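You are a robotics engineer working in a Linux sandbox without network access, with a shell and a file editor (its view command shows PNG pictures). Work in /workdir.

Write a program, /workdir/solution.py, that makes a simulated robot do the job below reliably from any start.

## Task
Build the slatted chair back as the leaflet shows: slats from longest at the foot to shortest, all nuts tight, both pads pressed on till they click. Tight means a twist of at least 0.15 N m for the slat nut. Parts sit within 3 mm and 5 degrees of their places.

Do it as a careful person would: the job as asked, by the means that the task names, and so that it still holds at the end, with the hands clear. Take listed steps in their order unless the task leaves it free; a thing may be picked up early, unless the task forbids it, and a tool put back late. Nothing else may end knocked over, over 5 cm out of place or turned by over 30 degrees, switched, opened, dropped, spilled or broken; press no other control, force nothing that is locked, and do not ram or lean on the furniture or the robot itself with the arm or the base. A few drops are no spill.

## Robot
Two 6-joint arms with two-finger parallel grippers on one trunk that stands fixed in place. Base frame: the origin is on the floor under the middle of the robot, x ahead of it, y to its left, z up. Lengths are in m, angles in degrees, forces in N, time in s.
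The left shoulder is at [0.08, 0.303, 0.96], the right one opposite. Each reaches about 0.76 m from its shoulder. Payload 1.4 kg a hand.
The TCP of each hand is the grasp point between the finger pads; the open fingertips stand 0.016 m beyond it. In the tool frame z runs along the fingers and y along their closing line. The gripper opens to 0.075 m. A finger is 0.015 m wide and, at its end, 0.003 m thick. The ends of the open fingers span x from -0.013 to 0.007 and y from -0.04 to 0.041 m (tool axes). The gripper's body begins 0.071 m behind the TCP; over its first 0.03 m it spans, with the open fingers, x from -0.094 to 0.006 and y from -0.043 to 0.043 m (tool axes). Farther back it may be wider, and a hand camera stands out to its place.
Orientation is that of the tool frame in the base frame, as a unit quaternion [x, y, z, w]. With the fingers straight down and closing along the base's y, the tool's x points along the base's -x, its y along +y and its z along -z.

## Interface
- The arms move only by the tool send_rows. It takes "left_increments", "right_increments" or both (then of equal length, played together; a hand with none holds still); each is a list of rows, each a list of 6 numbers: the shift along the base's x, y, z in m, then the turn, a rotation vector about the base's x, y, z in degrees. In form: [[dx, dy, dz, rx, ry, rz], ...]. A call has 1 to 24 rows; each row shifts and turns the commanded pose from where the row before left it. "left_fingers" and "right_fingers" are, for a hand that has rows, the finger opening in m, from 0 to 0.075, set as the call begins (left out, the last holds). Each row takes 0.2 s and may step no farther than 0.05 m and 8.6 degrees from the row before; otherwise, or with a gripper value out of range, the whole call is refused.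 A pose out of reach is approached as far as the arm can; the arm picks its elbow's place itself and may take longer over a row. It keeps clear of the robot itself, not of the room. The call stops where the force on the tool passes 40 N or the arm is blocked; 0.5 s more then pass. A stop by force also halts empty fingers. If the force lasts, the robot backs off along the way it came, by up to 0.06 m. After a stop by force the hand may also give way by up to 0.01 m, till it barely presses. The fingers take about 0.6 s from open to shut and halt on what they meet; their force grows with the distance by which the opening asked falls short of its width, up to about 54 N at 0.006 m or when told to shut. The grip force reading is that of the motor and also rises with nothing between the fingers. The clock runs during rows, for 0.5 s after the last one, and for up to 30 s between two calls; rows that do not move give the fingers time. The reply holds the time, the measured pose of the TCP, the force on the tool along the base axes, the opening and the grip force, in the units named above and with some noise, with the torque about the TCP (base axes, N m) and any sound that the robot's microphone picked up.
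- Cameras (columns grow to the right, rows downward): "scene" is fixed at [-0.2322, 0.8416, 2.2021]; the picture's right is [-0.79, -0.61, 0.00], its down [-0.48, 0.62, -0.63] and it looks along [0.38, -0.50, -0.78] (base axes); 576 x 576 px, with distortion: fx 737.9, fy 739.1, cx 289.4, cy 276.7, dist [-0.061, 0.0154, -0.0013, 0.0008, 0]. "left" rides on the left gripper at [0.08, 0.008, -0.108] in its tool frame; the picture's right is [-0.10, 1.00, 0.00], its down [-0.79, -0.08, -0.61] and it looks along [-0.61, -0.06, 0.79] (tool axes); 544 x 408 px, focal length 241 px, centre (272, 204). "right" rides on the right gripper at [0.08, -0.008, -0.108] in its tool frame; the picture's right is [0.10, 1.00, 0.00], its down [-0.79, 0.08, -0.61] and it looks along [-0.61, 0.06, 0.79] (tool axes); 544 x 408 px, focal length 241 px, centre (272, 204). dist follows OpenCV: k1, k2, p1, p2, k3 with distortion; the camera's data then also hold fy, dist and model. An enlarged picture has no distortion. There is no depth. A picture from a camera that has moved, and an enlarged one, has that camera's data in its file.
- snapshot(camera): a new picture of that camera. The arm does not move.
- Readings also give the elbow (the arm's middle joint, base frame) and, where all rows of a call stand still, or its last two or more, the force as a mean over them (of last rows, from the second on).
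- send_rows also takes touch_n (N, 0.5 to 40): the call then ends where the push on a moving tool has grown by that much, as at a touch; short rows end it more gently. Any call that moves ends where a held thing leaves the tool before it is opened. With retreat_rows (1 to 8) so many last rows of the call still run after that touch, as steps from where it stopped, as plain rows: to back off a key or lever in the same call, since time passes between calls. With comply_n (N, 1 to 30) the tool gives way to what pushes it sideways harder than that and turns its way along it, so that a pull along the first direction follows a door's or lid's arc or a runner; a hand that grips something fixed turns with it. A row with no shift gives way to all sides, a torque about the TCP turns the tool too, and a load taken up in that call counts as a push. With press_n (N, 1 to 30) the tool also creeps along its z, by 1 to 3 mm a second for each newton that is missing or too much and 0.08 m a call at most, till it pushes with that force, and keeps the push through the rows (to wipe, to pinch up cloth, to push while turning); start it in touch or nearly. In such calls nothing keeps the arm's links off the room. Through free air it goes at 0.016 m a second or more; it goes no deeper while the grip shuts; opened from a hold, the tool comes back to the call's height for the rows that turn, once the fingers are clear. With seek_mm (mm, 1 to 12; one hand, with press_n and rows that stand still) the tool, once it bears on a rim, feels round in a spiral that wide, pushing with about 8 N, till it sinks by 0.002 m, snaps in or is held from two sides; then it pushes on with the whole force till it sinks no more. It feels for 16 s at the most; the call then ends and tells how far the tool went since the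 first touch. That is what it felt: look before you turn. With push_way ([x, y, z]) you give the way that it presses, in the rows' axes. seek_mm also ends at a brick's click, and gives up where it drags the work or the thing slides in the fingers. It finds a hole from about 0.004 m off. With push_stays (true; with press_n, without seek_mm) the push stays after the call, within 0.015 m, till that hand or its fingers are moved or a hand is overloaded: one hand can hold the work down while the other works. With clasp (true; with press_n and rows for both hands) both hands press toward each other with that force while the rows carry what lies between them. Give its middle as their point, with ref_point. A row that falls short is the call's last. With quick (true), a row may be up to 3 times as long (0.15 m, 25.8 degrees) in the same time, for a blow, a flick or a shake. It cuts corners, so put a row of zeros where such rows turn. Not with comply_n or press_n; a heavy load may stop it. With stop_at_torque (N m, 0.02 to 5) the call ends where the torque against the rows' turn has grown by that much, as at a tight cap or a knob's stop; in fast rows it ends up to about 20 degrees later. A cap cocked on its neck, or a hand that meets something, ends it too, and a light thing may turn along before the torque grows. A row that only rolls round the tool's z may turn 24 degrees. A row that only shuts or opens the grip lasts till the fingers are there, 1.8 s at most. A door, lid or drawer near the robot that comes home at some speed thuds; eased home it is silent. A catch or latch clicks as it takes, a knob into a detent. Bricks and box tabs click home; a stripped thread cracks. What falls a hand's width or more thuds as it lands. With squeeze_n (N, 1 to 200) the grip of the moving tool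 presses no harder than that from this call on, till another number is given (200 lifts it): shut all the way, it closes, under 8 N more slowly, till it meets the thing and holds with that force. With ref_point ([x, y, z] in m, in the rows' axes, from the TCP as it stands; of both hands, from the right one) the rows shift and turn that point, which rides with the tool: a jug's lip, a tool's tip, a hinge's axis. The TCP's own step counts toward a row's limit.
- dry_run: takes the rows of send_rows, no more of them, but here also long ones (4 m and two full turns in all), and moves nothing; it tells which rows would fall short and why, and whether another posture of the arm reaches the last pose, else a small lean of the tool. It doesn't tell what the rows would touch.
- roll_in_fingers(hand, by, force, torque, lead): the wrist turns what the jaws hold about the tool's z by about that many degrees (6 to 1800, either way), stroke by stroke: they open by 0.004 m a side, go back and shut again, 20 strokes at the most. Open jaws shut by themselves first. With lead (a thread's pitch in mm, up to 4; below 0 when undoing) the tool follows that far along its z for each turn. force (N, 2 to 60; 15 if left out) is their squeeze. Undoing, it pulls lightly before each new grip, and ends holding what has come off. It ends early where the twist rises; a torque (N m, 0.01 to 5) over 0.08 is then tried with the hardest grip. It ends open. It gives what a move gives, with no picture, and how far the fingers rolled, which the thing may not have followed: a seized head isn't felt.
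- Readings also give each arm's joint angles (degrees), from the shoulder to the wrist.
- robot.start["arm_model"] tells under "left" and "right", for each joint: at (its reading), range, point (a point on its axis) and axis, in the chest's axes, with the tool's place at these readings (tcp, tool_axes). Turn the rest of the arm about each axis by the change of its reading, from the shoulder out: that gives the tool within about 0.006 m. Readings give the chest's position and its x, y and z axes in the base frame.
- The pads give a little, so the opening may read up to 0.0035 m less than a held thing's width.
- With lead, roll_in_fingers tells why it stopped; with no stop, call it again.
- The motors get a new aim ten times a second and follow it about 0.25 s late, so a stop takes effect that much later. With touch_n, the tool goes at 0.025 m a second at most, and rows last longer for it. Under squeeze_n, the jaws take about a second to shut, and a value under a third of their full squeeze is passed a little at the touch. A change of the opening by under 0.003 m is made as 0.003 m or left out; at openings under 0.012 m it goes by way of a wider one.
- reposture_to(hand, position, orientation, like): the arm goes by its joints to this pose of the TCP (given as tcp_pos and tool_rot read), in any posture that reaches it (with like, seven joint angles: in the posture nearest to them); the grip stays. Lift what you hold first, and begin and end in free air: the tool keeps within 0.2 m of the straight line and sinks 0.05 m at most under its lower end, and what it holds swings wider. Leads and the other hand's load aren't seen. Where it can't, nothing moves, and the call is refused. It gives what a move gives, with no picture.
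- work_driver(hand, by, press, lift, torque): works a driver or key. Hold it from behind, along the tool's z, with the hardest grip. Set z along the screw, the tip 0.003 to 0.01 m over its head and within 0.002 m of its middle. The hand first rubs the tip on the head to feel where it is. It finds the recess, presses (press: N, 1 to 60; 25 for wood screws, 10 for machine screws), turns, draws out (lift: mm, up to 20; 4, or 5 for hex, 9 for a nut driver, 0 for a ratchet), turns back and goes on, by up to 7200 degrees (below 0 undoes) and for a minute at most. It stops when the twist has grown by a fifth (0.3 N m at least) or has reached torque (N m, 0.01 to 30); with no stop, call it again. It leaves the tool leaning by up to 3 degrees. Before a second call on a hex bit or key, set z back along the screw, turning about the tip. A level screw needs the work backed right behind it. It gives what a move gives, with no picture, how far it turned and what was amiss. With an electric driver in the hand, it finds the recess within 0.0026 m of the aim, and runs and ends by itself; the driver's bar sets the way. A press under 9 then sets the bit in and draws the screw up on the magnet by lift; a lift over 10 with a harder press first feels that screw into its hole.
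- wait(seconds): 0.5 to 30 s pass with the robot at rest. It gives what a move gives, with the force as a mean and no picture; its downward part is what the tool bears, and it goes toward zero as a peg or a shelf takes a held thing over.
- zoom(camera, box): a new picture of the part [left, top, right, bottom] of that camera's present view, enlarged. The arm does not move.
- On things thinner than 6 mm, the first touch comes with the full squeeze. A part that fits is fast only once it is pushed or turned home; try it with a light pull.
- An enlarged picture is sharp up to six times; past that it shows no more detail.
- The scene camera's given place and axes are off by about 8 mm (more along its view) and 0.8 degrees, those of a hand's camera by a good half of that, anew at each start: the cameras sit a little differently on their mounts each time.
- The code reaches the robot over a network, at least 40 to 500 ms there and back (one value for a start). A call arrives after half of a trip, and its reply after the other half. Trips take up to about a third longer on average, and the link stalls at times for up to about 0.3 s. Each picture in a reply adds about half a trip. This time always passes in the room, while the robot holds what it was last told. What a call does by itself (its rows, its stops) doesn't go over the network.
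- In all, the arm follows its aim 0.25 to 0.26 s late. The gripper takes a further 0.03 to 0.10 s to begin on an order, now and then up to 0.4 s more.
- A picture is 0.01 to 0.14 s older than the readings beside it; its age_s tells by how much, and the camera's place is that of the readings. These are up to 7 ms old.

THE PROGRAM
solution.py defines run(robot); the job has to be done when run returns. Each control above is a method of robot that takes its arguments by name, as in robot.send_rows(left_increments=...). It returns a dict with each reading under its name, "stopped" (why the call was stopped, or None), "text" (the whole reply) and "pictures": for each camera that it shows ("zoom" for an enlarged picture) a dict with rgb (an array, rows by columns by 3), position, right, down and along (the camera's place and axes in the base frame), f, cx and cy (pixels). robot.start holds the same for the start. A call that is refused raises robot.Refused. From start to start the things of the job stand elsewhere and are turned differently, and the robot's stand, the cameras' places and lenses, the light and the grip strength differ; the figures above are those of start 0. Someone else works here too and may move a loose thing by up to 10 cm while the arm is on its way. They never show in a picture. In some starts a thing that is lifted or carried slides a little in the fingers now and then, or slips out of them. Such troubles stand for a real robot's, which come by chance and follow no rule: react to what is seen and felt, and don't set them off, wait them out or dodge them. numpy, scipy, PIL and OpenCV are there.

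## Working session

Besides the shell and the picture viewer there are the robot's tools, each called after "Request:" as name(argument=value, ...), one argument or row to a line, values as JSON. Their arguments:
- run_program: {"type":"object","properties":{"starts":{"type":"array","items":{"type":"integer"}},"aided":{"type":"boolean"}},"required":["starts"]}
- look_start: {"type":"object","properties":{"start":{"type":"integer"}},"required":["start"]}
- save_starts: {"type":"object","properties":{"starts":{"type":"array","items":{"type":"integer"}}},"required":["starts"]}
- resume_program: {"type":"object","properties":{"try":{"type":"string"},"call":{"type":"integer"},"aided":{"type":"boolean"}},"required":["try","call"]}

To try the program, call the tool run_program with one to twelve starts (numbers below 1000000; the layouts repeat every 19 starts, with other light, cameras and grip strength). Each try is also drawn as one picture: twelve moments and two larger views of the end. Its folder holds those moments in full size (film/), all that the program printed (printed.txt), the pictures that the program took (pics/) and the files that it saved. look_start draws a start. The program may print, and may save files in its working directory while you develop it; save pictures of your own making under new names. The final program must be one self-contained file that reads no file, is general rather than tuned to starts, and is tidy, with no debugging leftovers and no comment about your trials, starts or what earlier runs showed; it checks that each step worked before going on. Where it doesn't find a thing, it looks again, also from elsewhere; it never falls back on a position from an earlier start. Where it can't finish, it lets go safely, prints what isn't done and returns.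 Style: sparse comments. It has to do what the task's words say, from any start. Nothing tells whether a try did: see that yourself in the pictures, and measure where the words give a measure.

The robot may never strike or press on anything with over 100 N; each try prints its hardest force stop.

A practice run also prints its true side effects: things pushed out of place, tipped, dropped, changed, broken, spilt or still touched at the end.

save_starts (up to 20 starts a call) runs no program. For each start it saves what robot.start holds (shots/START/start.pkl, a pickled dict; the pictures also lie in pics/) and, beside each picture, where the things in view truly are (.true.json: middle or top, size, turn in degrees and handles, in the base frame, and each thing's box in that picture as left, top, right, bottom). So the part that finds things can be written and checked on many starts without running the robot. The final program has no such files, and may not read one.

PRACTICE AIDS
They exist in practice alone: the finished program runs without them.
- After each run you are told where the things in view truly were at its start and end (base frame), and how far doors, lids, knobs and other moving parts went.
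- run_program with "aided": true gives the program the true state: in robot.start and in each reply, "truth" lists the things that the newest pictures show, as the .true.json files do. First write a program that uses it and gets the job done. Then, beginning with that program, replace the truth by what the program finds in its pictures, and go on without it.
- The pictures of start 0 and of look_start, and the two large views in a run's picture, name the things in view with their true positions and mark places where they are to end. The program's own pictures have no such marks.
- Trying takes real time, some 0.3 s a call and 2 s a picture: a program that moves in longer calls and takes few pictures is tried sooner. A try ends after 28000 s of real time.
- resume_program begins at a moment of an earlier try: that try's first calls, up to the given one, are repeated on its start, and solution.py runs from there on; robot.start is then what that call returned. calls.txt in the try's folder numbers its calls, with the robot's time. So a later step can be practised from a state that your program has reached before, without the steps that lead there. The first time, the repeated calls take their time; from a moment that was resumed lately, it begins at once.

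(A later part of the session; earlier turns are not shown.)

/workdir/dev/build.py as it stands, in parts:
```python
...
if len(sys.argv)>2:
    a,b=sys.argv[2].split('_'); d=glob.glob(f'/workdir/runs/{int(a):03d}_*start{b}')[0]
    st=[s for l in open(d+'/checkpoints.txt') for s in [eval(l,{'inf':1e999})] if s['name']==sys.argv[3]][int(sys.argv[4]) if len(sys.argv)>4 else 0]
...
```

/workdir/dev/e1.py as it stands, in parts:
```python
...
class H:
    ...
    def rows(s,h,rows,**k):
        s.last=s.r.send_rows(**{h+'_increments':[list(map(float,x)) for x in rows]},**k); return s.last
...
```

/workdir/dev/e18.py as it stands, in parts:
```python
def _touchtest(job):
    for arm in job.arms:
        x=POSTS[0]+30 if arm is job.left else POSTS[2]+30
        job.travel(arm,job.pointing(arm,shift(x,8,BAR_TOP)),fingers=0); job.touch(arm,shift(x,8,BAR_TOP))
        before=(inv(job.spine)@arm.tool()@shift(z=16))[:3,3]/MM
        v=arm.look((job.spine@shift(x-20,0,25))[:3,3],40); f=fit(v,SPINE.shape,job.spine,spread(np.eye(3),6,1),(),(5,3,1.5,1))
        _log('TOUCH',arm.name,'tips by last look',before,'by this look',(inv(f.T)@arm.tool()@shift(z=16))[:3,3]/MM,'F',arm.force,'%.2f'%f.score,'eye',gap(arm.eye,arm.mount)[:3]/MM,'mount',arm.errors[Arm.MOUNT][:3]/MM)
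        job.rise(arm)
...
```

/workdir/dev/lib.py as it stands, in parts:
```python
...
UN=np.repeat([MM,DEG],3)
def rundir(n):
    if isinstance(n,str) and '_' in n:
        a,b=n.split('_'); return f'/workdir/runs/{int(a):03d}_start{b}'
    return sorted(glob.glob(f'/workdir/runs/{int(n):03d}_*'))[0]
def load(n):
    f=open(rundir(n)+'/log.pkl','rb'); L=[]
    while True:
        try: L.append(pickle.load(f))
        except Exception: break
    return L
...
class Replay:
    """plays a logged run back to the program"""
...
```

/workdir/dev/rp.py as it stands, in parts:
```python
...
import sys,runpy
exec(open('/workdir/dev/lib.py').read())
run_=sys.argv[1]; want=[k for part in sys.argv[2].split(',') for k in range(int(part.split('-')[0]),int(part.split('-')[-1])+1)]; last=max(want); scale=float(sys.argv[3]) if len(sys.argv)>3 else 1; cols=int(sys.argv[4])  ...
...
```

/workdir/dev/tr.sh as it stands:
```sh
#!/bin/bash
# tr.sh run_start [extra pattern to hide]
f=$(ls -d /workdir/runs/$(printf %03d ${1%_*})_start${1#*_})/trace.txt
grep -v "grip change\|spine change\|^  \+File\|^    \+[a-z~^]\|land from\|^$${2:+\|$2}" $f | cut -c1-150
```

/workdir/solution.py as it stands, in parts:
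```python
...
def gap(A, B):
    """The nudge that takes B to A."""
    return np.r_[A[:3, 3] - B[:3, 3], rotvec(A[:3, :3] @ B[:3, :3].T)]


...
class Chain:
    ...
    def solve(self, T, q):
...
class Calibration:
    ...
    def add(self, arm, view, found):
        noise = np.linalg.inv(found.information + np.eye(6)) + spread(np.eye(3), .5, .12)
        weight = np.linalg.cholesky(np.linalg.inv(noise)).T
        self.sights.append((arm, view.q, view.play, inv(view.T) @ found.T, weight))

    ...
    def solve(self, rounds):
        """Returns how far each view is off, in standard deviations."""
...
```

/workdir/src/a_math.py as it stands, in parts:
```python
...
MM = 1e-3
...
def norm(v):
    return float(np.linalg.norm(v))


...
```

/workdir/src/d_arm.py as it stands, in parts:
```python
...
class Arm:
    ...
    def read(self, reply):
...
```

```bash
cd /workdir && for s in 0 8; do echo "## $s"; dev/tr.sh 30_$s | awk '/===== nut 1/{p=1} p' | head -24 | cut -c1-135; done
```

```text
## 0
 529  963.6 ===== nut 1
 532  969.0 recognise nut 0.80 n 284 [ 469.36 -413.41  758.92] yaw -0.6 slope 0.1 moved [-2.64 -1.41  2.56  0.09 -0.06 -0.58]
 532  969.0 plan [ 469.36 -413.41  758.92] yaw -0.6 slope 0.1 cost 0.2 ('right', 'tool yaw -1 tilt 0 lean 0')
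 535  974.3 recognise nut 0.79 n 290 [ 468.92 -415.09  759.09] yaw 43.8 slope 0.1 moved [-0.44 -1.67  0.17 -0.22 -0.03 44.37]
 535  974.3 plan [ 468.92 -415.09  759.09] yaw 43.8 slope 0.1 cost 0.0 ('right', 'tool yaw -1 tilt 0 lean -0')
 538  982.5 grasp right miss [ 0.25  0.57 -1.24  0.08 -0.14  0.04] width 25.1
 541  984.8 insert right
 544  991.0 sight: part at [-3.84  0.11 20.1  -2.41  0.19]
 549  998.4 sight: part at [-0.63 -1.34  5.13  1.44 -0.37]
 553 1006.1 landed    [-0.52 -0.25 -0.52 -0.2   0.27 -0.08] pulses 3 [-1.03 -1.2   0.68]
 554 1008.2 pushed: miss [ 0.35  0.42  3.2   0.06  0.01 -0.11] force [0.92 1.34 4.77]
 556 1008.2 sight: part at [-0.29 -0.04 -5.77  1.76  0.44]
 560 1014.5 recognise nut 0.79 n 286 [324.81 -20.7  788.43] yaw -46.2 slope 6.2 moved [ 0.28  0.69  2.32  4.64 -4.11 45.02]
 560 1014.5 TROUBLE in check : the nut does not sit well
 560 1014.5 recover
 562 1019.2 ===== nut 1
 562 1019.2 plan [324.81 -20.7  788.43] yaw -46.2 slope 6.2 cost 0.0 ('right', 'tool yaw 44 tilt 5 lean 3')
 565 1022.2 recognise nut 0.80 n 288 [324.64 -20.8  788.21] yaw -45.7 slope 7.2 moved [-0.17 -0.1  -0.22  1.08  0.28  0.53]
 565 1022.2 plan [324.64 -20.8  788.21] yaw -45.7 slope 7.2 cost 6.4 ('left', 'tool yaw -46 tilt -4 lean 6')
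 570 1037.6 recognise nut 0.81 n 290 [323.89 -20.69 787.68] yaw 0.6 slope 6.9 moved [-0.76  0.1  -0.53 -1.11 -5.3  46.  ]
 570 1037.6 plan [323.89 -20.69 787.68] yaw 0.6 slope 6.9 cost 6.3 ('right', 'tool yaw 1 tilt 1 lean 7')
 575 1052.4 recognise nut 0.81 n 290 [324.37 -21.03 787.8 ] yaw -0.2 slope 6.6 moved [ 0.48 -0.34  0.12 -0.32 -0.   -0.82]
 575 1052.4 plan [324.37 -21.03 787.8 ] yaw -0.2 slope 6.6 cost 4.9 ('left', 'tool yaw -45 tilt -4 lean 5')
 580 1067.1 recognise nut 0.81 n 290 [324.23 -20.34 787.52] yaw 0.5 slope 7.0 moved [-0.14  0.69 -0.28  0.42 -0.33  0.72]
## 8
 511  852.9 ===== nut 1
 516  865.9 recognise nut 0.77 n 278 [ 512.08 -431.16  762.12] yaw -0.1 slope 0.2 moved [-3.92  0.84  3.43 -0.13 -0.11 -0.14]
 516  865.9 plan [ 512.08 -431.16  762.12] yaw -0.1 slope 0.2 cost 2.2 ('right', 'tool yaw 45 tilt -0 lean -0')
 519  870.8 recognise nut 0.76 n 290 [ 510.48 -430.5   762.96] yaw 45.1 slope 0.1 moved [-1.6   0.66  0.84  0.15  0.22 45.28]
 519  870.8 plan [ 510.48 -430.5   762.96] yaw 45.1 slope 0.1 cost 1.9 ('right', 'tool yaw 45 tilt -0 lean 0')
 522  876.9 grasp right miss [ 0.09 -1.61 -1.82 -0.1   0.   -0.12] width 25.2
 525  878.9 insert right
 528  884.7 sight: part at [-3.7   1.4  22.51  0.55 -2.61]
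 533  890.4 sight: part at [-0.27 -1.46  2.6  -0.04  0.06]
 544  903.0 landed    [ 0.43  0.05 -5.06  0.41 -0.24 -0.68] pulses 10 [0.62 1.55 0.48]
 545  904.8 pushed: miss [ 0.31 -0.13  3.16  0.31 -0.19 -0.16] force [-2.54 -3.24  0.21]
 547  904.8 sight: part at [-0.04  0.08 -5.78  0.06  0.96]
 551  909.3 recognise nut none at [356.86  84.   789.57] yaw -91.3 slope 0.2 best 0.75
 551  909.3 TROUBLE in check : the nut is not on its seat
 551  909.3 recover
 553  912.5 ===== nut 1
 557  920.0 recognise nut 0.78 n 260 [ 511.89 -237.61  761.73] yaw 0.1 slope 0.1 moved [-2.11 -3.61  3.05  0.08 -0.12  0.08]
 557  920.0 plan [ 511.89 -237.61  761.73] yaw 0.1 slope 0.1 cost 1.7 ('right', 'tool yaw 45 tilt 0 lean -0')
 560  924.6 recognise nut 0.77 n 290 [ 510.21 -241.34  762.32] yaw -0.3 slope 0.1 moved [-1.68 -3.72  0.58 -0.04  0.2  -0.37]
 560  924.6 plan [ 510.21 -241.34  762.32] yaw -0.3 slope 0.1 cost 1.8 ('right', 'tool yaw 45 tilt -0 lean 0')
 563  931.4 grasp right miss [-0.13  0.38 -1.13 -0.05 -0.08 -0.07] width 24.799999999999997
 566  933.4 insert right
 569  939.2 sight: part at [ 0.2  -0.91 23.45 -2.54  0.64]
 574  945.3 sight: part at [0.07 0.09 7.75 0.24 0.63]
```

```bash
cd /workdir && cat > dev/scores.py <<'E'
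"""scores.py runs...: true and false recognitions by kind"""
exec(open('/workdir/dev/lib.py').read())
import re,collections
S=collections.defaultdict(list)
for d in sorted(x for a in sys.argv[1:] for x in glob.glob(f'/workdir/runs/{int(a):03d}_*')):
    run=d.split('/')[-1].replace('_start','_'); L=load(run)
    for l in open(d+'/trace.txt'):
        m=re.match(r'\s*(\d+)\s+\S+ recognise (.*?) (0\.\d+) n (\d+) \[(.*?)\] yaw (\S+) slope (\S+)',l)
        if not m: continue
        n,kind,s,p=int(m[1]),m[2],float(m[3]),np.array(m[5].split(),float)*MM
        T=[t for k in range(max(0,n-3),n+1) for t in L[k][2].get('truth',[]) if 'centre' in t and (t['name'].endswith(' '+kind) if 'slat' not in kind else t['name']==kind)]
        ok=any(norm(np.array(t['centre'][:2])-[.015,0]-p[:2])<.027 for t in T)
        S[kind,ok].append((s,int(m[4]),run,n))
for k,v in sorted(S.items()):
    v.sort(); print(k,len(v),'low',v[:3] if k[1] else '','median',v[len(v)//2][0],'high',v[-3:] if not k[1] else '')
E
python3 dev/scores.py 30 | cut -c1-220; grep -h "recognise pad" runs/02[6-9]*/trace.txt | cut -c1-100 | head -20; python3 dev/rp.py 30_8 550,551 1 2 > /dev/null
```

```text
('buffer', False) 76 low  median 0.53 high [(0.64, 257, '030_7', 359), (0.68, 409, '030_7', 219), (0.77, 232, '030_1', 222)]
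('buffer', True) 77 low [(0.64, 386, '030_7', 387), (0.74, 500, '030_6', 138), (0.74, 550, '030_6', 101)] median 0.8 high 
('extra long slat', True) 8 low [(0.68, 598, '030_1', 560), (0.69, 655, '030_1', 555), (0.69, 1036, '030_0', 253)] median 0.71 high 
('long slat', True) 6 low [(0.75, 476, '030_0', 302), (0.75, 479, '030_8', 413), (0.8, 308, '030_0', 305)] median 0.85 high 
('medium slat', True) 6 low [(0.76, 397, '030_0', 334), (0.78, 287, '030_0', 337), (0.8, 276, '030_8', 451)] median 0.8 high 
('nut', False) 16 low  median 0.56 high [(0.6, 178, '030_0', 621), (0.6, 199, '030_0', 660), (0.61, 27, '030_0', 635)]
('nut', True) 16 low [(0.76, 290, '030_8', 519), (0.77, 278, '030_8', 516), (0.77, 290, '030_8', 560)] median 0.8 high 
('short slat', True) 7 low [(0.77, 305, '030_8', 487), (0.78, 344, '030_8', 484), (0.78, 419, '030_0', 482)] median 0.84 high 
  37  925.1 recognise pad 0.56 n 191 [ 518.7  -339.57  759.79] yaw -6.0 slope 9.1 moved [ 8.7   0.43
  40  930.5 recognise pad 0.52 n 204 [ 516.67 -341.52  766.56] yaw -3.8 slope 14.6 moved [-2.02 -1.9
   4  925.0 recognise pad 0.76 n 186 [ 521.34 -343.67  747.08] yaw 88.4 slope 6.4 moved [11.34 -3.67
   7  931.5 recognise pad none at [ 521.34 -343.67  747.08] yaw 88.4 slope 6.4 best 0.55
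   4  924.9 recognise pad 0.76 n 180 [ 520.99 -344.35  747.43] yaw 88.5 slope 6.3 moved [10.99 -4.35
   7  930.9 recognise pad none at [ 520.99 -344.35  747.43] yaw 88.5 slope 6.3 best 0.50
   8  930.9 recognise pad 0.83 n 246 [ 506.92 -351.04  757.89] yaw 89.5 slope 0.3 moved [ 0.92 -3.04
   9  930.9 recognise pad 0.63 n 72 [ 256.38 -151.91  754.05] yaw 177.3 slope 0.1 moved [  2.38  10.
  13  941.4 recognise pad 0.82 n 234 [ 508.73 -350.02  760.28] yaw 89.4 slope 0.1 moved [ 1.81  1.03
  49  988.2 recognise pad 0.80 n 215 [388.68  11.99 797.62] yaw -4.1 slope 0.3 moved [-1.99  0.06  6
  30 1062.0 recognise pad 0.84 n 202 [385.72   8.81 795.69] yaw -2.7 slope 0.2 moved [-2.28  0.36  6
```

View /workdir/tmp/a.png

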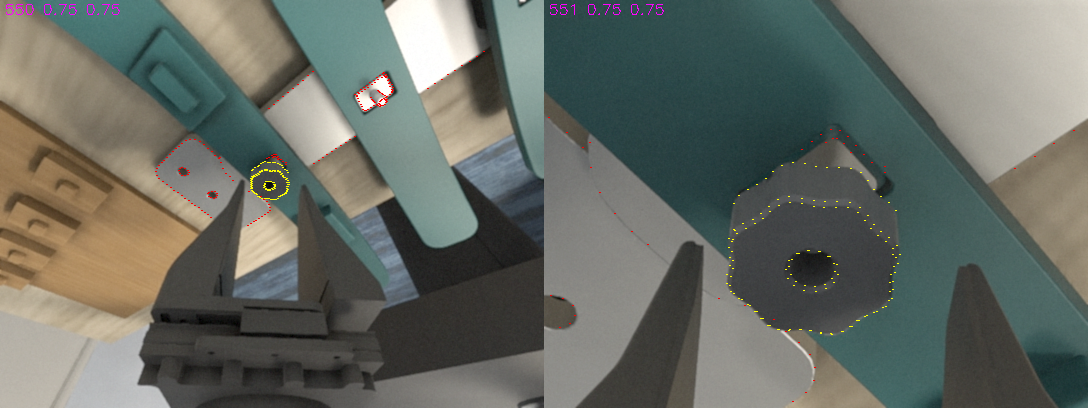

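```bash
cd /workdir && grep -h TOUCH runs/030_*/trace.txt | sed 's/.*TOUCH//; s/tips by last look//; s/by this look//' | cut -c1-170
```

```text
 left  [-59.38   8.17  17.94]  [-60.12   8.2   18.43] F [-0.4   0.8   3.97] 0.76 eye [-0.23 -0.22  7.33] mount [1.78 0.97 0.57]
 right  [100.97   7.31  18.34]  [101.53   7.06  18.7 ] F [-0.4   0.83  6.68] 0.74 eye [ 2.88  1.22 -4.08] mount [ 1.37  5.08 -8.53]
 left  [-56.71   7.78  19.02]  [-58.22   8.41  19.43] F [ 0.75 -0.01  6.95] 0.73 eye [-5.97 -3.14  6.71] mount [-0.36  7.2   3.39]
 right  [102.8    7.21  18.25]  [104.     7.41  18.5 ] F [-0.46 -0.45  6.66] 0.74 eye [3.65 2.45 5.11] mount [ 1.96 -1.36 -2.55]
 left  [-59.9    7.54  17.33]  [-59.23   7.73  18.26] F [0.87 0.76 5.97] 0.75 eye [-3.6   0.43 10.61] mount [2.39 2.38 5.03]
 right  [101.78   7.17  19.07]  [104.04   6.9   19.56] F [-0.27 -0.11  5.74] 0.72 eye [1.79 2.71 4.9 ] mount [ 1.79 -0.27 -3.02]
 left  [-56.71   9.79  16.43]  [-56.02   9.78  18.75] F [ 0.2  -0.05  4.25] 0.75 eye [-6.05  0.59 12.24] mount [3.72 3.44 8.56]
 right  [102.06   7.43  18.72]  [102.67   6.97  19.44] F [ 0.68 -0.05  5.8 ] 0.73 eye [-1.04 -1.19 10.26] mount [-2.23 -1.81  3.4 ]
 left  [-58.05   7.56  18.17]  [-59.09   7.19  18.89] F [ 0.07 -0.62  6.69] 0.75 eye [ 2.42 -1.26  3.32] mount [ 0.61  2.37 -4.11]
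 right  [101.92   7.52  18.43]  [103.14   7.37  18.83] F [0.36 0.56 6.2 ] 0.74 eye [2.93 2.48 0.86] mount [ 2.32  1.8  -4.55]
 left  [-56.74   6.11  18.45]  [-57.05   6.08  18.93] F [-0.97  0.13  3.88] 0.75 eye [-4.15 -2.57  3.66] mount [-0.58  8.87 -0.42]
 right  [100.04   6.64  19.67]  [100.68   4.86  19.89] F [-0.27  0.46  6.15] 0.72 eye [ 6.17 -0.15 -0.03] mount [ 0.64 -0.31 -8.91]
```

```bash
cd /workdir && cat > dev/lands.py <<'E'
"""lands.py runs: one line per insertion"""
import sys,glob,re
import numpy as np
np.set_printoptions(precision=1,suppress=True,linewidth=200)
for d in sorted(x for a in sys.argv[1:] for x in glob.glob(f'/workdir/runs/{int(a):03d}_*')):
    step=None; rows=[]; landed=None
    for l in open(d+'/trace.txt'):
        v=re.findall(r'\[(.*?)\]',l)
        if '=====' in l: step=l.split('===== ')[1].strip()
        if ' insert ' in l and 'TROUBLE' not in l: rows.append([step,l.split()[-1][0],[]])
        if ' landed ' in l: landed=np.array(v[0].split(),float)
        if 'sight: part at' in l and landed is not None:
            p=np.array(v[0].split(),float); rows[-1][2].append('%.1f,%.1f,%.1f>%.1f,%.1f,%.1f'%(*landed[:3],*p[:3])); landed=None
    print('##',d.split('/')[-1])
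    for s,a,r in rows: print('  ',s[:9].ljust(9),a,' | '.join(r)[:170])
E
python3 dev/lands.py 30 | head -70
```

```text
## 030_start0
   buffer 1  r -0.5,-0.5,-1.1>-0.9,-0.7,-1.1 | -0.1,0.1,-0.7>-0.5,-0.2,-8.2
   buffer 2  r -1.0,-0.5,-1.3>-0.2,-1.8,-1.4 | -0.1,-0.3,-1.3>0.8,0.1,-8.8
   buffer 3  r -0.8,-0.1,-0.9>-0.8,0.4,-1.0 | -0.2,-0.2,-1.3>-0.5,-0.1,-8.8
   buffer 4  r -0.3,-0.1,-0.7>-0.4,-0.1,-7.0
   extra lon l -0.8,0.8,-2.9>0.4,-0.1,-6.2
   long slat l 0.3,-0.1,0.3>-1.4,-0.6,-7.1
   medium sl l -0.2,-0.5,-0.7>-0.5,-2.1,0.6 | -1.1,-0.2,-1.2>1.1,-7.5,1.1 | 0.2,-0.1,0.0>-1.3,-0.8,0.6 | -0.4,0.1,0.1>-1.5,-0.6,0.5 | -0.1,0.1,-1.4>-1.7,-1.2,0.6 | -0.3,0.6,-1.6>-0.6,-2
   medium sl l 0.0,0.3,-2.3>0.8,0.3,-4.5
   short sla r -0.6,-0.3,-3.2>1.2,0.5,-6.7
   nut 1     r -0.5,-0.2,-0.5>-0.3,-0.0,-5.8
   nut 1     r -0.4,-0.2,-0.5>0.2,0.3,-5.5
   nut 1     r 1.9,2.5,7.6>2.1,2.3,7.8 | 1.1,0.6,0.2>-2.2,-2.4,7.4 | 1.6,1.7,0.8>-2.3,-1.6,7.8 | 0.7,0.3,-0.3>-3.5,-2.3,7.3 | 0.4,0.7,0.0>-3.5,-1.9,7.3 | 1.3,1.0,-0.1>-3.1,-1.8,7.2 | 1.
   nut 1     r 0.5,0.9,6.8>-0.8,0.9,7.7 | -0.6,0.9,-0.6>-4.9,-2.8,7.3 | 0.9,1.1,-0.2>-3.1,-2.6,7.4 | 1.0,1.2,-0.6>-2.7,-3.0,7.4 | -0.3,-0.4,-0.4>-4.5,-4.2,7.6 | -1.1,-1.4,-0.3>-5.2,-5.1
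   nut 1     r 
## 030_start1
   buffer 1  r -0.7,-0.3,-0.4>-1.2,0.9,-0.6 | 0.7,0.5,1.9>0.9,0.0,-7.3
   buffer 2  r -0.5,-0.6,-0.6>-1.3,0.3,-0.6 | -0.8,-1.6,0.1>-1.3,0.3,-0.4 | -0.6,-1.1,-1.9>-0.0,1.1,-5.8
   buffer 3  r -0.8,-0.6,-1.4>0.8,0.1,-7.7
   buffer 4  r -0.8,-0.6,-1.6>0.5,-0.1,-8.4
## 030_start14
   buffer 1  l -0.8,0.1,-0.6>-0.7,-0.6,-0.6 | -0.6,0.3,-2.2>-0.3,0.0,-7.4
   buffer 2  r 0.0,0.2,0.6>-0.9,-0.2,-1.2 | 0.3,-0.0,0.1>-1.3,0.9,-1.0 | -0.3,-0.8,-2.4>-0.1,1.2,-5.2
   buffer 3  r -0.2,-0.4,-1.2>-0.8,-0.6,-1.3 | -0.1,-0.4,-0.5>-0.3,-0.2,-8.0
   buffer 4  r -0.4,-0.2,-0.9>0.7,0.1,-6.8
## 030_start6
   buffer 1  r -0.4,-0.1,-2.2>-0.5,1.1,-11.2
   buffer 2  r -0.3,-0.2,-0.8>0.0,0.3,-1.2 | -0.5,-0.4,-2.7>1.4,0.0,-8.1
   buffer 3  r 0.3,-0.0,-0.1>1.5,0.1,-7.3
   buffer 4  r -0.7,-0.9,-2.4>1.1,-0.1,-7.2
## 030_start7
   buffer 1  r 
   buffer 1  l -0.7,0.1,-2.6>0.8,-0.3,-8.8
   buffer 2  r 0.2,0.4,1.1>-0.6,2.3,-0.0 | -0.7,-0.3,0.7>-1.7,-0.1,0.0 | -0.1,-0.2,-2.7>-0.2,1.3,-6.1
## 030_start8
   buffer 1  r -0.4,-0.4,-0.4>0.8,2.0,-1.0 | -0.2,-0.2,0.4>-0.6,0.5,-1.3 | -0.1,-0.1,-0.1>-0.4,0.8,-1.3 | 0.1,-0.1,-0.5>-0.3,-0.3,-12.1
   buffer 2  r -0.1,-0.6,-1.1>-0.8,-1.0,-1.4 | -0.0,-0.3,-0.3>0.1,1.1,-9.1
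   buffer 3  r -0.4,-0.2,-1.2>-1.4,-0.2,-1.2 | 0.1,-0.1,-0.9>1.0,0.0,-9.1
   buffer 4  r -0.1,0.1,-0.5>-0.5,-0.3,-1.2 | 0.3,-0.1,-0.2>0.5,-0.1,-7.1
   extra lon l -0.4,0.2,-1.4>0.7,-0.5,-6.0
   long slat l -0.6,0.8,-2.4>0.1,-0.4,-6.2
   medium sl l -0.6,0.3,-2.8>0.8,-0.2,-6.2
   short sla l 0.1,0.3,-6.0>1.2,-0.4,-6.6
   nut 1     r 0.4,0.1,-5.1>-0.0,0.1,-5.8
   nut 1     r 1.6,1.8,7.4>0.9,1.1,7.7 | -0.4,-0.4,-0.3>3.5,-4.8,7.2 | -0.4,-0.3,-0.1>2.8,-4.2,7.4 | 0.4,0.5,0.3>3.6,-3.3,7.3 | 0.1,0.3,-0.5>2.7,-3.0,7.2 | 0.2,0.3,-0.7>2.7,-2.9,7.5 | 0
   nut 1     r 0.4,0.7,8.0>0.2,0.2,8.0 | -0.2,-0.1,-0.8>-4.6,0.0,7.9 | 0.5,0.8,-1.5>-5.3,-0.5,7.6 | -3.4,-3.5,-0.3>-10.7,-4.2,9.1 | -0.9,-1.0,-2.4>-6.8,-0.2,8.4 | -1.1,-0.4,-1.1>-8.2,-1
   nut 1     r 0.8,0.5,6.5>0.1,-0.1,6.8 | 0.1,-1.2,-0.1>-5.6,2.7,7.0 | 2.7,-1.5,0.3>-2.4,2.9,6.8 | -2.1,0.7,0.2>-7.1,4.2,7.2 | 6.5,3.5,-0.1>1.7,6.2,7.7 | 0.8,0.7,-0.3>-3.7,3.8,6.7
   nut 1     r -0.1,0.8,6.6>-0.6,0.0,7.7 | 1.1,0.7,-0.2>5.2,-4.1,7.7 | -0.1,0.3,-0.2>3.0,-3.7,7.3 | 0.4,-0.3,-0.4>3.7,-4.5,7.7 | -0.5,-0.1,-0.3>2.9,-3.7,7.1 | 2.7,3.3,1.1>5.9,-0.6,8.3 |
   nut 1     r 3.3,3.8,6.8>3.2,3.6,8.7 | -9.1,-9.5,-2.6>-15.3,-10.3,8.1 | 0.6,-5.0,0.1>-4.8,-7.2,8.0 | -0.3,-3.0,0.6>-6.6,-4.9,8.5 | -2.5,-4.8,-0.3>-8.4,-5.8,8.0 | -1.3,-2.9,0.3>-8.1,-3
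   nut 1     r 1.4,2.2,7.3>0.8,1.9,8.1 | -1.4,1.4,-0.8>2.0,-2.5,7.1 | 0.4,0.2,0.1>5.9,-2.9,7.7 | -0.2,-0.4,-0.9>3.7,-3.8,7.1 | -0.7,1.0,0.2>2.6,-2.8,7.6 | -0.4,0.2,-0.2>2.9,-3.2,7.3 | 1
```

```bash
cd /workdir && awk '/===== medium/{p=1} /===== short/{exit} p' runs/030_start0/trace.txt | grep -v "^  \+File" | cut -c1-140 | sed -n '1,48p;100,135p'
```

```text
 330  651.4 ===== medium slat
 334  660.1 recognise medium slat 0.76 n 397 [416.55 266.11 766.84] yaw -0.8 slope 0.2 moved [ 1.55 -1.89  2.48 -0.16  0.18 -0.84]
 334  660.1 plan [416.55 266.11 766.84] yaw -0.8 slope 0.2 cost 5.9 ('left', 'tool yaw -1 tilt 25 lean -0')
 337  667.9 recognise medium slat 0.78 n 287 [418.28 265.77 766.25] yaw -0.9 slope 0.2 moved [ 1.73 -0.34 -0.59  0.34 -0.13 -0.09]
 337  667.9 plan [418.28 265.77 766.25] yaw -0.9 slope 0.2 cost 4.8 ('left', 'tool yaw -1 tilt 25 lean 0')
 340  674.9 grasp left miss [-0.13  0.72  0.06  0.03  0.11  0.1 ] width 39.1
 343  677.2 grip change [ 0.63 -0.17  0.6  -0.37 -0.13  0.15] score 0.83
 343  677.2 insert left
 346  683.9 grip change [-0.26  0.03  0.4   0.13 -0.14  0.01] score 0.84
 346  683.9 spine change [ 0.24  0.77 -1.19 -0.11 -0.16 -0.14] score 0.74 n 228
 346  683.9 sight: part at [-2.08 -0.5  34.46  0.15  0.25]
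 351  691.5 grip change [-0.35 -0.    0.12  0.09  0.02 -0.02] score 0.81
 351  691.5 spine change [-0.14 -0.79  1.14 -0.07 -0.09 -0.06] score 0.74 n 286
 351  691.5 sight: part at [-1.75  1.21  0.52  0.24  0.23]
 351  691.5 land from [-1.75  1.21  0.52  0.24  0.23 -0.18]
 354  697.5 landed    [-0.2  -0.46 -0.74 -0.07  0.08 -0.09] pulses 2 [-1.69  4.28  0.03]
 355  699.8 pushed: miss [-0.28 -0.98  7.82 -0.09 -0.01 -0.09] force [-0.02 -2.02  6.07]
 357  699.8 grip change [-0.02 -0.02 -0.08 -0.58 -0.05  0.22] score 0.85
 357  699.8 spine change [-0.09  0.77 -1.61  0.16  0.11  0.23] score 0.74 n 249
 357  699.8 sight: part at [-0.5  -2.09  0.63  0.31 -0.24]
 361  705.4 grip change [-0.04  0.02  0.06  0.43 -0.01 -0.19] score 0.81
 361  705.4 spine change [-0.5  -0.38  2.02  0.13 -0.08  0.13] score 0.70 n 311
 361  705.4 sight: part at [-1.76 -0.41  0.45 -0.23  0.02]
 361  705.4 land from [-0.7  -0.5  -0.18 -0.23  0.02 -0.32]
 365  712.7 landed    [-1.11 -0.23 -1.16 -0.27  0.19 -0.32] pulses 3 [-0.1  -0.35  1.69]
 366  715.0 pushed: miss [ 0.56 -6.61  8.46 -1.42 -0.42 -0.17] force [-2.35  4.26  1.25]
 368  715.0 grip change [ 0.36  0.03 -0.34 -0.35  0.08  0.14] score 0.84
 368  715.0 spine change [-0.63  0.21 -1.53 -0.06  0.06 -0.18] score 0.75 n 228
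 368  715.0 sight: part at [ 1.1  -7.54  1.11 -1.04 -0.45]
 372  720.5 grip change [-0.21 -0.02  0.21  0.16 -0.04 -0.08] score 0.82
 372  720.5 spine change [ 0.45 -0.37  1.43 -0.19 -0.07  0.1 ] score 0.71 n 295
 372  720.5 sight: part at [-1.53 -0.59  0.69  0.04  0.03]
 372  720.5 land from [ 0.34 -0.77 -0.42  0.04  0.03 -0.28]
 381  734.4 landed    [ 0.25 -0.15  0.02  0.21  0.08 -0.25] pulses 8 [-0.44  1.24 -0.43]
 382  736.9 pushed: miss [-0.78  0.04  7.48  0.28 -0.24 -0.2 ] force [-0.13 -2.07  6.95]
 384  736.9 grip change [-0.17 -0.    0.07 -0.15 -0.02  0.04] score 0.84
 384  736.9 spine change [ 0.64  0.45 -1.74  0.09  0.13  0.06] score 0.73 n 257
 384  736.9 sight: part at [-1.34 -0.76  0.55  0.29 -0.44]
 388  742.9 grip change [ 0.34 -0.03 -0.24  0.23  0.   -0.12] score 0.85
 388  742.9 spine change [-0.65  0.07  0.38  0.16 -0.13 -0.06] score 0.75 n 246
 388  742.9 sight: part at [-0.98 -2.23  5.59 -0.64  0.16]
 388  742.9 land from [-0.07 -2.32  5.04 -0.64  0.16 -0.18]
 397  758.1 landed    [-0.43  0.09  0.14  0.21  0.74 -0.07] pulses 8 [-1.78  4.17  0.43]
 398  760.6 pushed: miss [-1.17 -0.48 10.24 -0.03  0.08 -0.14] force [ 0.78 -2.87  2.58]
 400  760.6 grip change [-0.3   0.02  0.16 -0.11 -0.06  0.02] score 0.81
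 400  760.6 spine change [ 0.56 -0.36  0.89 -0.2  -0.02 -0.01] score 0.71 n 296
 400  760.6 sight: part at [-1.51 -0.62  0.5   0.25 -0.01]
 404  766.2 grip change [ 0.05 -0.01 -0.01  0.03 -0.02 -0.01] score 0.84
 473  860.2 sight: part at [ 0.85  0.29 -4.53 -0.01 -0.21]
 474  863.7 pushed: miss [ 1.11 -0.04  3.75 -0.09 -0.26  0.07] force [ 0.53 -0.58  1.88]
 478  867.7 spine change [-0.29 -0.6  -0.06 -0.04 -0.13 -0.03] score 0.75 n 377
 478  867.7 recognise medium slat 0.84 n 169 [ 320.27 -183.16  772.44] yaw -1.4 slope 0.1 moved [ 1.11 -0.48  0.49  0.19 -0.03 -0.14]
 478  867.7 checked [ 0.75 -0.45  0.83  0.19 -0.03 -0.14]
```

```bash
cd /workdir && cat > dev/prof.py <<'E'
import sys,cProfile,pstats
exec(open('/workdir/dev/lib.py').read())
r=Replay(sys.argv[1],int(sys.argv[2])); G={}; src=open(rundir(sys.argv[1])+'/solution.py').read(); os.chdir('/workdir/tmp'); open('trace.txt','w')
exec(compile(src,'program.py','exec'),G)
def go():
    try: G['run'](r)
    except End as e: pass
cProfile.run('go()','/tmp/prof'); print('pictures',sum(k<=r.n for k in r.files))
pstats.Stats('/tmp/prof').sort_stats('cumtime').print_stats(32)
E
python3 dev/prof.py 30_8 552 | grep -v "^$" | cut -c1-110 | head -42; ls -l --time-style=full-iso runs/030_start8/pics | awk '{print $7,$9}' | sort | sed -n '2p;$p'; cat runs/030_start8/calls.txt | sed -n '1,3p;552p' | cut -c1-200
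```

```text
Trying again: the views of the spine do not agree.
Trying again: the nut is not on its seat.
pictures 219
Mon Dec 28 02:36:38 2026    /tmp/prof
         25995287 function calls (25984485 primitive calls) in 69.341 seconds
   Ordered by: cumulative time
   List reduced from 532 to 32 due to restriction <32>
   ncalls  tottime  percall  cumtime  percall filename:lineno(function)
        1    0.000    0.000   69.342   69.342 {built-in method builtins.exec}
        1    0.000    0.000   69.342   69.342 <string>:1(<module>)
        1    0.000    0.000   69.342   69.342 /workdir/dev/prof.py:5(go)
        1    0.000    0.000   69.342   69.342 program.py:1599(run)
        1    0.000    0.000   69.337   69.337 program.py:1613(run)
       12    0.000    0.000   69.337    5.778 program.py:1472(attempt)
   995/32    0.007    0.000   68.696    2.147 program.py:1542(w)
        2    0.014    0.007   36.809   18.404 program.py:1016(calibrate)
        9    0.000    0.000   31.136    3.460 program.py:1446(mount)
        9    0.000    0.000   22.326    2.481 program.py:1299(fetch)
       26    0.519    0.020   21.410    0.823 program.py:470(patches)
        9    0.001    0.000   21.188    2.354 program.py:1201(pick)
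     3848   19.855    0.005   19.855    0.005 {filter2D}
       18    0.002    0.000   17.133    0.952 program.py:1186(sightings)
       24    0.004    0.000   16.131    0.672 program.py:1176(parts_in)
       11    0.310    0.028   15.460    1.405 program.py:852(find_spine)
     3012    0.302    0.000   15.050    0.005 program.py:883(jacobian)
      386    0.005    0.000   14.212    0.037 program.py:1589(fit)
      386    1.137    0.003   14.206    0.037 program.py:392(fit)
     1974    0.018    0.000   10.119    0.005 program.py:909(doubt)
    79432    0.609    0.000    9.856    0.000 program.py:573(camera)
    98533    4.316    0.000    9.506    0.000 program.py:512(forward)
   101410    0.383    0.000    7.703    0.000 program.py:54(gap)
     3064    0.207    0.000    7.203    0.002 program.py:372(edges)
   793366    6.848    0.000    6.848    0.000 {method 'reduce' of 'numpy.ufunc' objects}
        9    0.001    0.000    6.739    0.749 program.py:1310(insert)
    15521    2.901    0.000    6.322    0.000 program.py:145(hides)
   101410    1.543    0.000    6.235    0.000 program.py:19(rotvec)
        4    0.002    0.001    6.036    1.509 program.py:1007(search_spine)
       39    0.001    0.000    5.953    0.153 program.py:1276(sight)
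       29    0.001    0.000    5.726    0.197 program.py:1593(recognise)
       29    0.002    0.000    5.708    0.197 program.py:833(recognise)
00:00:00.000000000 000_left.json
00:00:00.000000000 996_zoom.png
1 4.4 s send_rows
2 6.9 s send_rows
3 12.3 s send_rows
552 911.2 s send_rows
```

```bash
cd /workdir && cat > /tmp/c.py <<'E'
import sys
exec(open('/workdir/dev/lib.py').read())
r=Replay('30_8',60); G={}; src=open(rundir('30_8')+'/solution.py').read(); os.chdir('/workdir/tmp'); open('trace.txt','w')
exec(compile(src,'program.py','exec'),G)
C=G['Calibration']; add,solve=C.add,C.solve
def a(s,arm,view,found): print(r.n,arm.name,'score %.2f n %d'%(found.score,found.count),gap(found.T,s.spine)/UN,end=' '); add(s,arm,view,found)
def so(s,n): o=solve(s,n); print('off max %.1f last %.1f'%(o.max(),o[-1])); return o
C.add,C.solve=a,so
try: G['run'](r)
except End: pass
E
python3 /tmp/c.py | head -30 | cut -c1-150
```

```text
4 left score 0.72 n 485 [ 0.    0.    0.    0.   -4.14 -0.  ] off max 0.1 last 0.1
7 left score 0.69 n 636 [ 8.95  2.19 -0.83 -0.26 -0.17  0.53] off max 0.9 last 0.7
9 left score 0.66 n 477 [ 5.9  -3.59 11.13  0.04  0.03  0.22] off max 2.2 last 1.5
11 left score 0.71 n 728 [ 1.76  5.3  -2.63  0.51 -0.45 -0.15] off max 2.7 last 1.6
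13 left score 0.73 n 562 [ 1.4   3.77 -1.75  0.24 -0.1   0.32] off max 6.0 last 2.4
15 left score 0.70 n 631 [-4.77 -1.88 -0.97  0.01  0.84 -0.28] off max 9.1 last 2.1
17 left score 0.75 n 365 [ 0.1   2.39  1.85  0.09 -0.07  0.18] off max 6.7 last 1.7
19 left score 0.77 n 532 [-0.6   0.36  0.58  0.21 -0.4  -0.11] off max 5.7 last 1.6
21 left score 0.74 n 357 [-1.22  0.39 -0.24  0.36 -0.36  0.17] off max 6.7 last 2.6
23 left score 0.78 n 305 [0.64 0.79 0.5  0.12 0.04 0.09] off max 7.1 last 1.3
25 left score 0.65 n 573 [ 0.37 -3.21  0.54  0.25  0.41  0.35] off max 5.6 last 5.6
29 right score 0.69 n 553 [30.74 17.88 -9.76  1.78  0.07  1.36] off max 5.7 last 0.1
31 right score 0.64 n 650 [-9.95  3.32  0.12 -0.42  0.37 -0.37] off max 5.7 last 1.0
34 right score 0.70 n 391 [-0.96 -4.27  5.07 -0.48 -0.16 -0.12] off max 5.8 last 1.5
38 right score 0.60 n 722 [ 2.01  2.21 -1.6   0.48 -0.86  0.52] off max 5.7 last 4.8
42 right score 0.62 n 518 [-3.47  0.97 -1.09  0.11  0.44 -0.09] off max 5.7 last 1.8
44 right score 0.65 n 544 [ 2.64  0.36  2.76  0.14 -0.2  -0.09] off max 5.8 last 2.0
50 right score 0.67 n 526 [-1.4  -1.49  0.03 -0.65 -0.2  -0.26] off max 6.8 last 1.9
52 right score 0.68 n 495 [ 0.2  -0.17  1.49 -0.07 -0.08 -0.31] off max 7.7 last 2.5
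54 right score 0.62 n 726 [ 1.79  1.83  0.15  0.14 -0.2   0.3 ] off max 7.3 last 1.9
56 right score 0.65 n 504 [ 1.43  0.31  0.87 -0.17 -0.37 -0.49] off max 7.0 last 2.5
58 right score 0.62 n 673 [-2.07  0.64  1.94 -0.56  0.22  0.28] off max 7.1 last 6.2
Trying again: the views of the spine do not agree.
```

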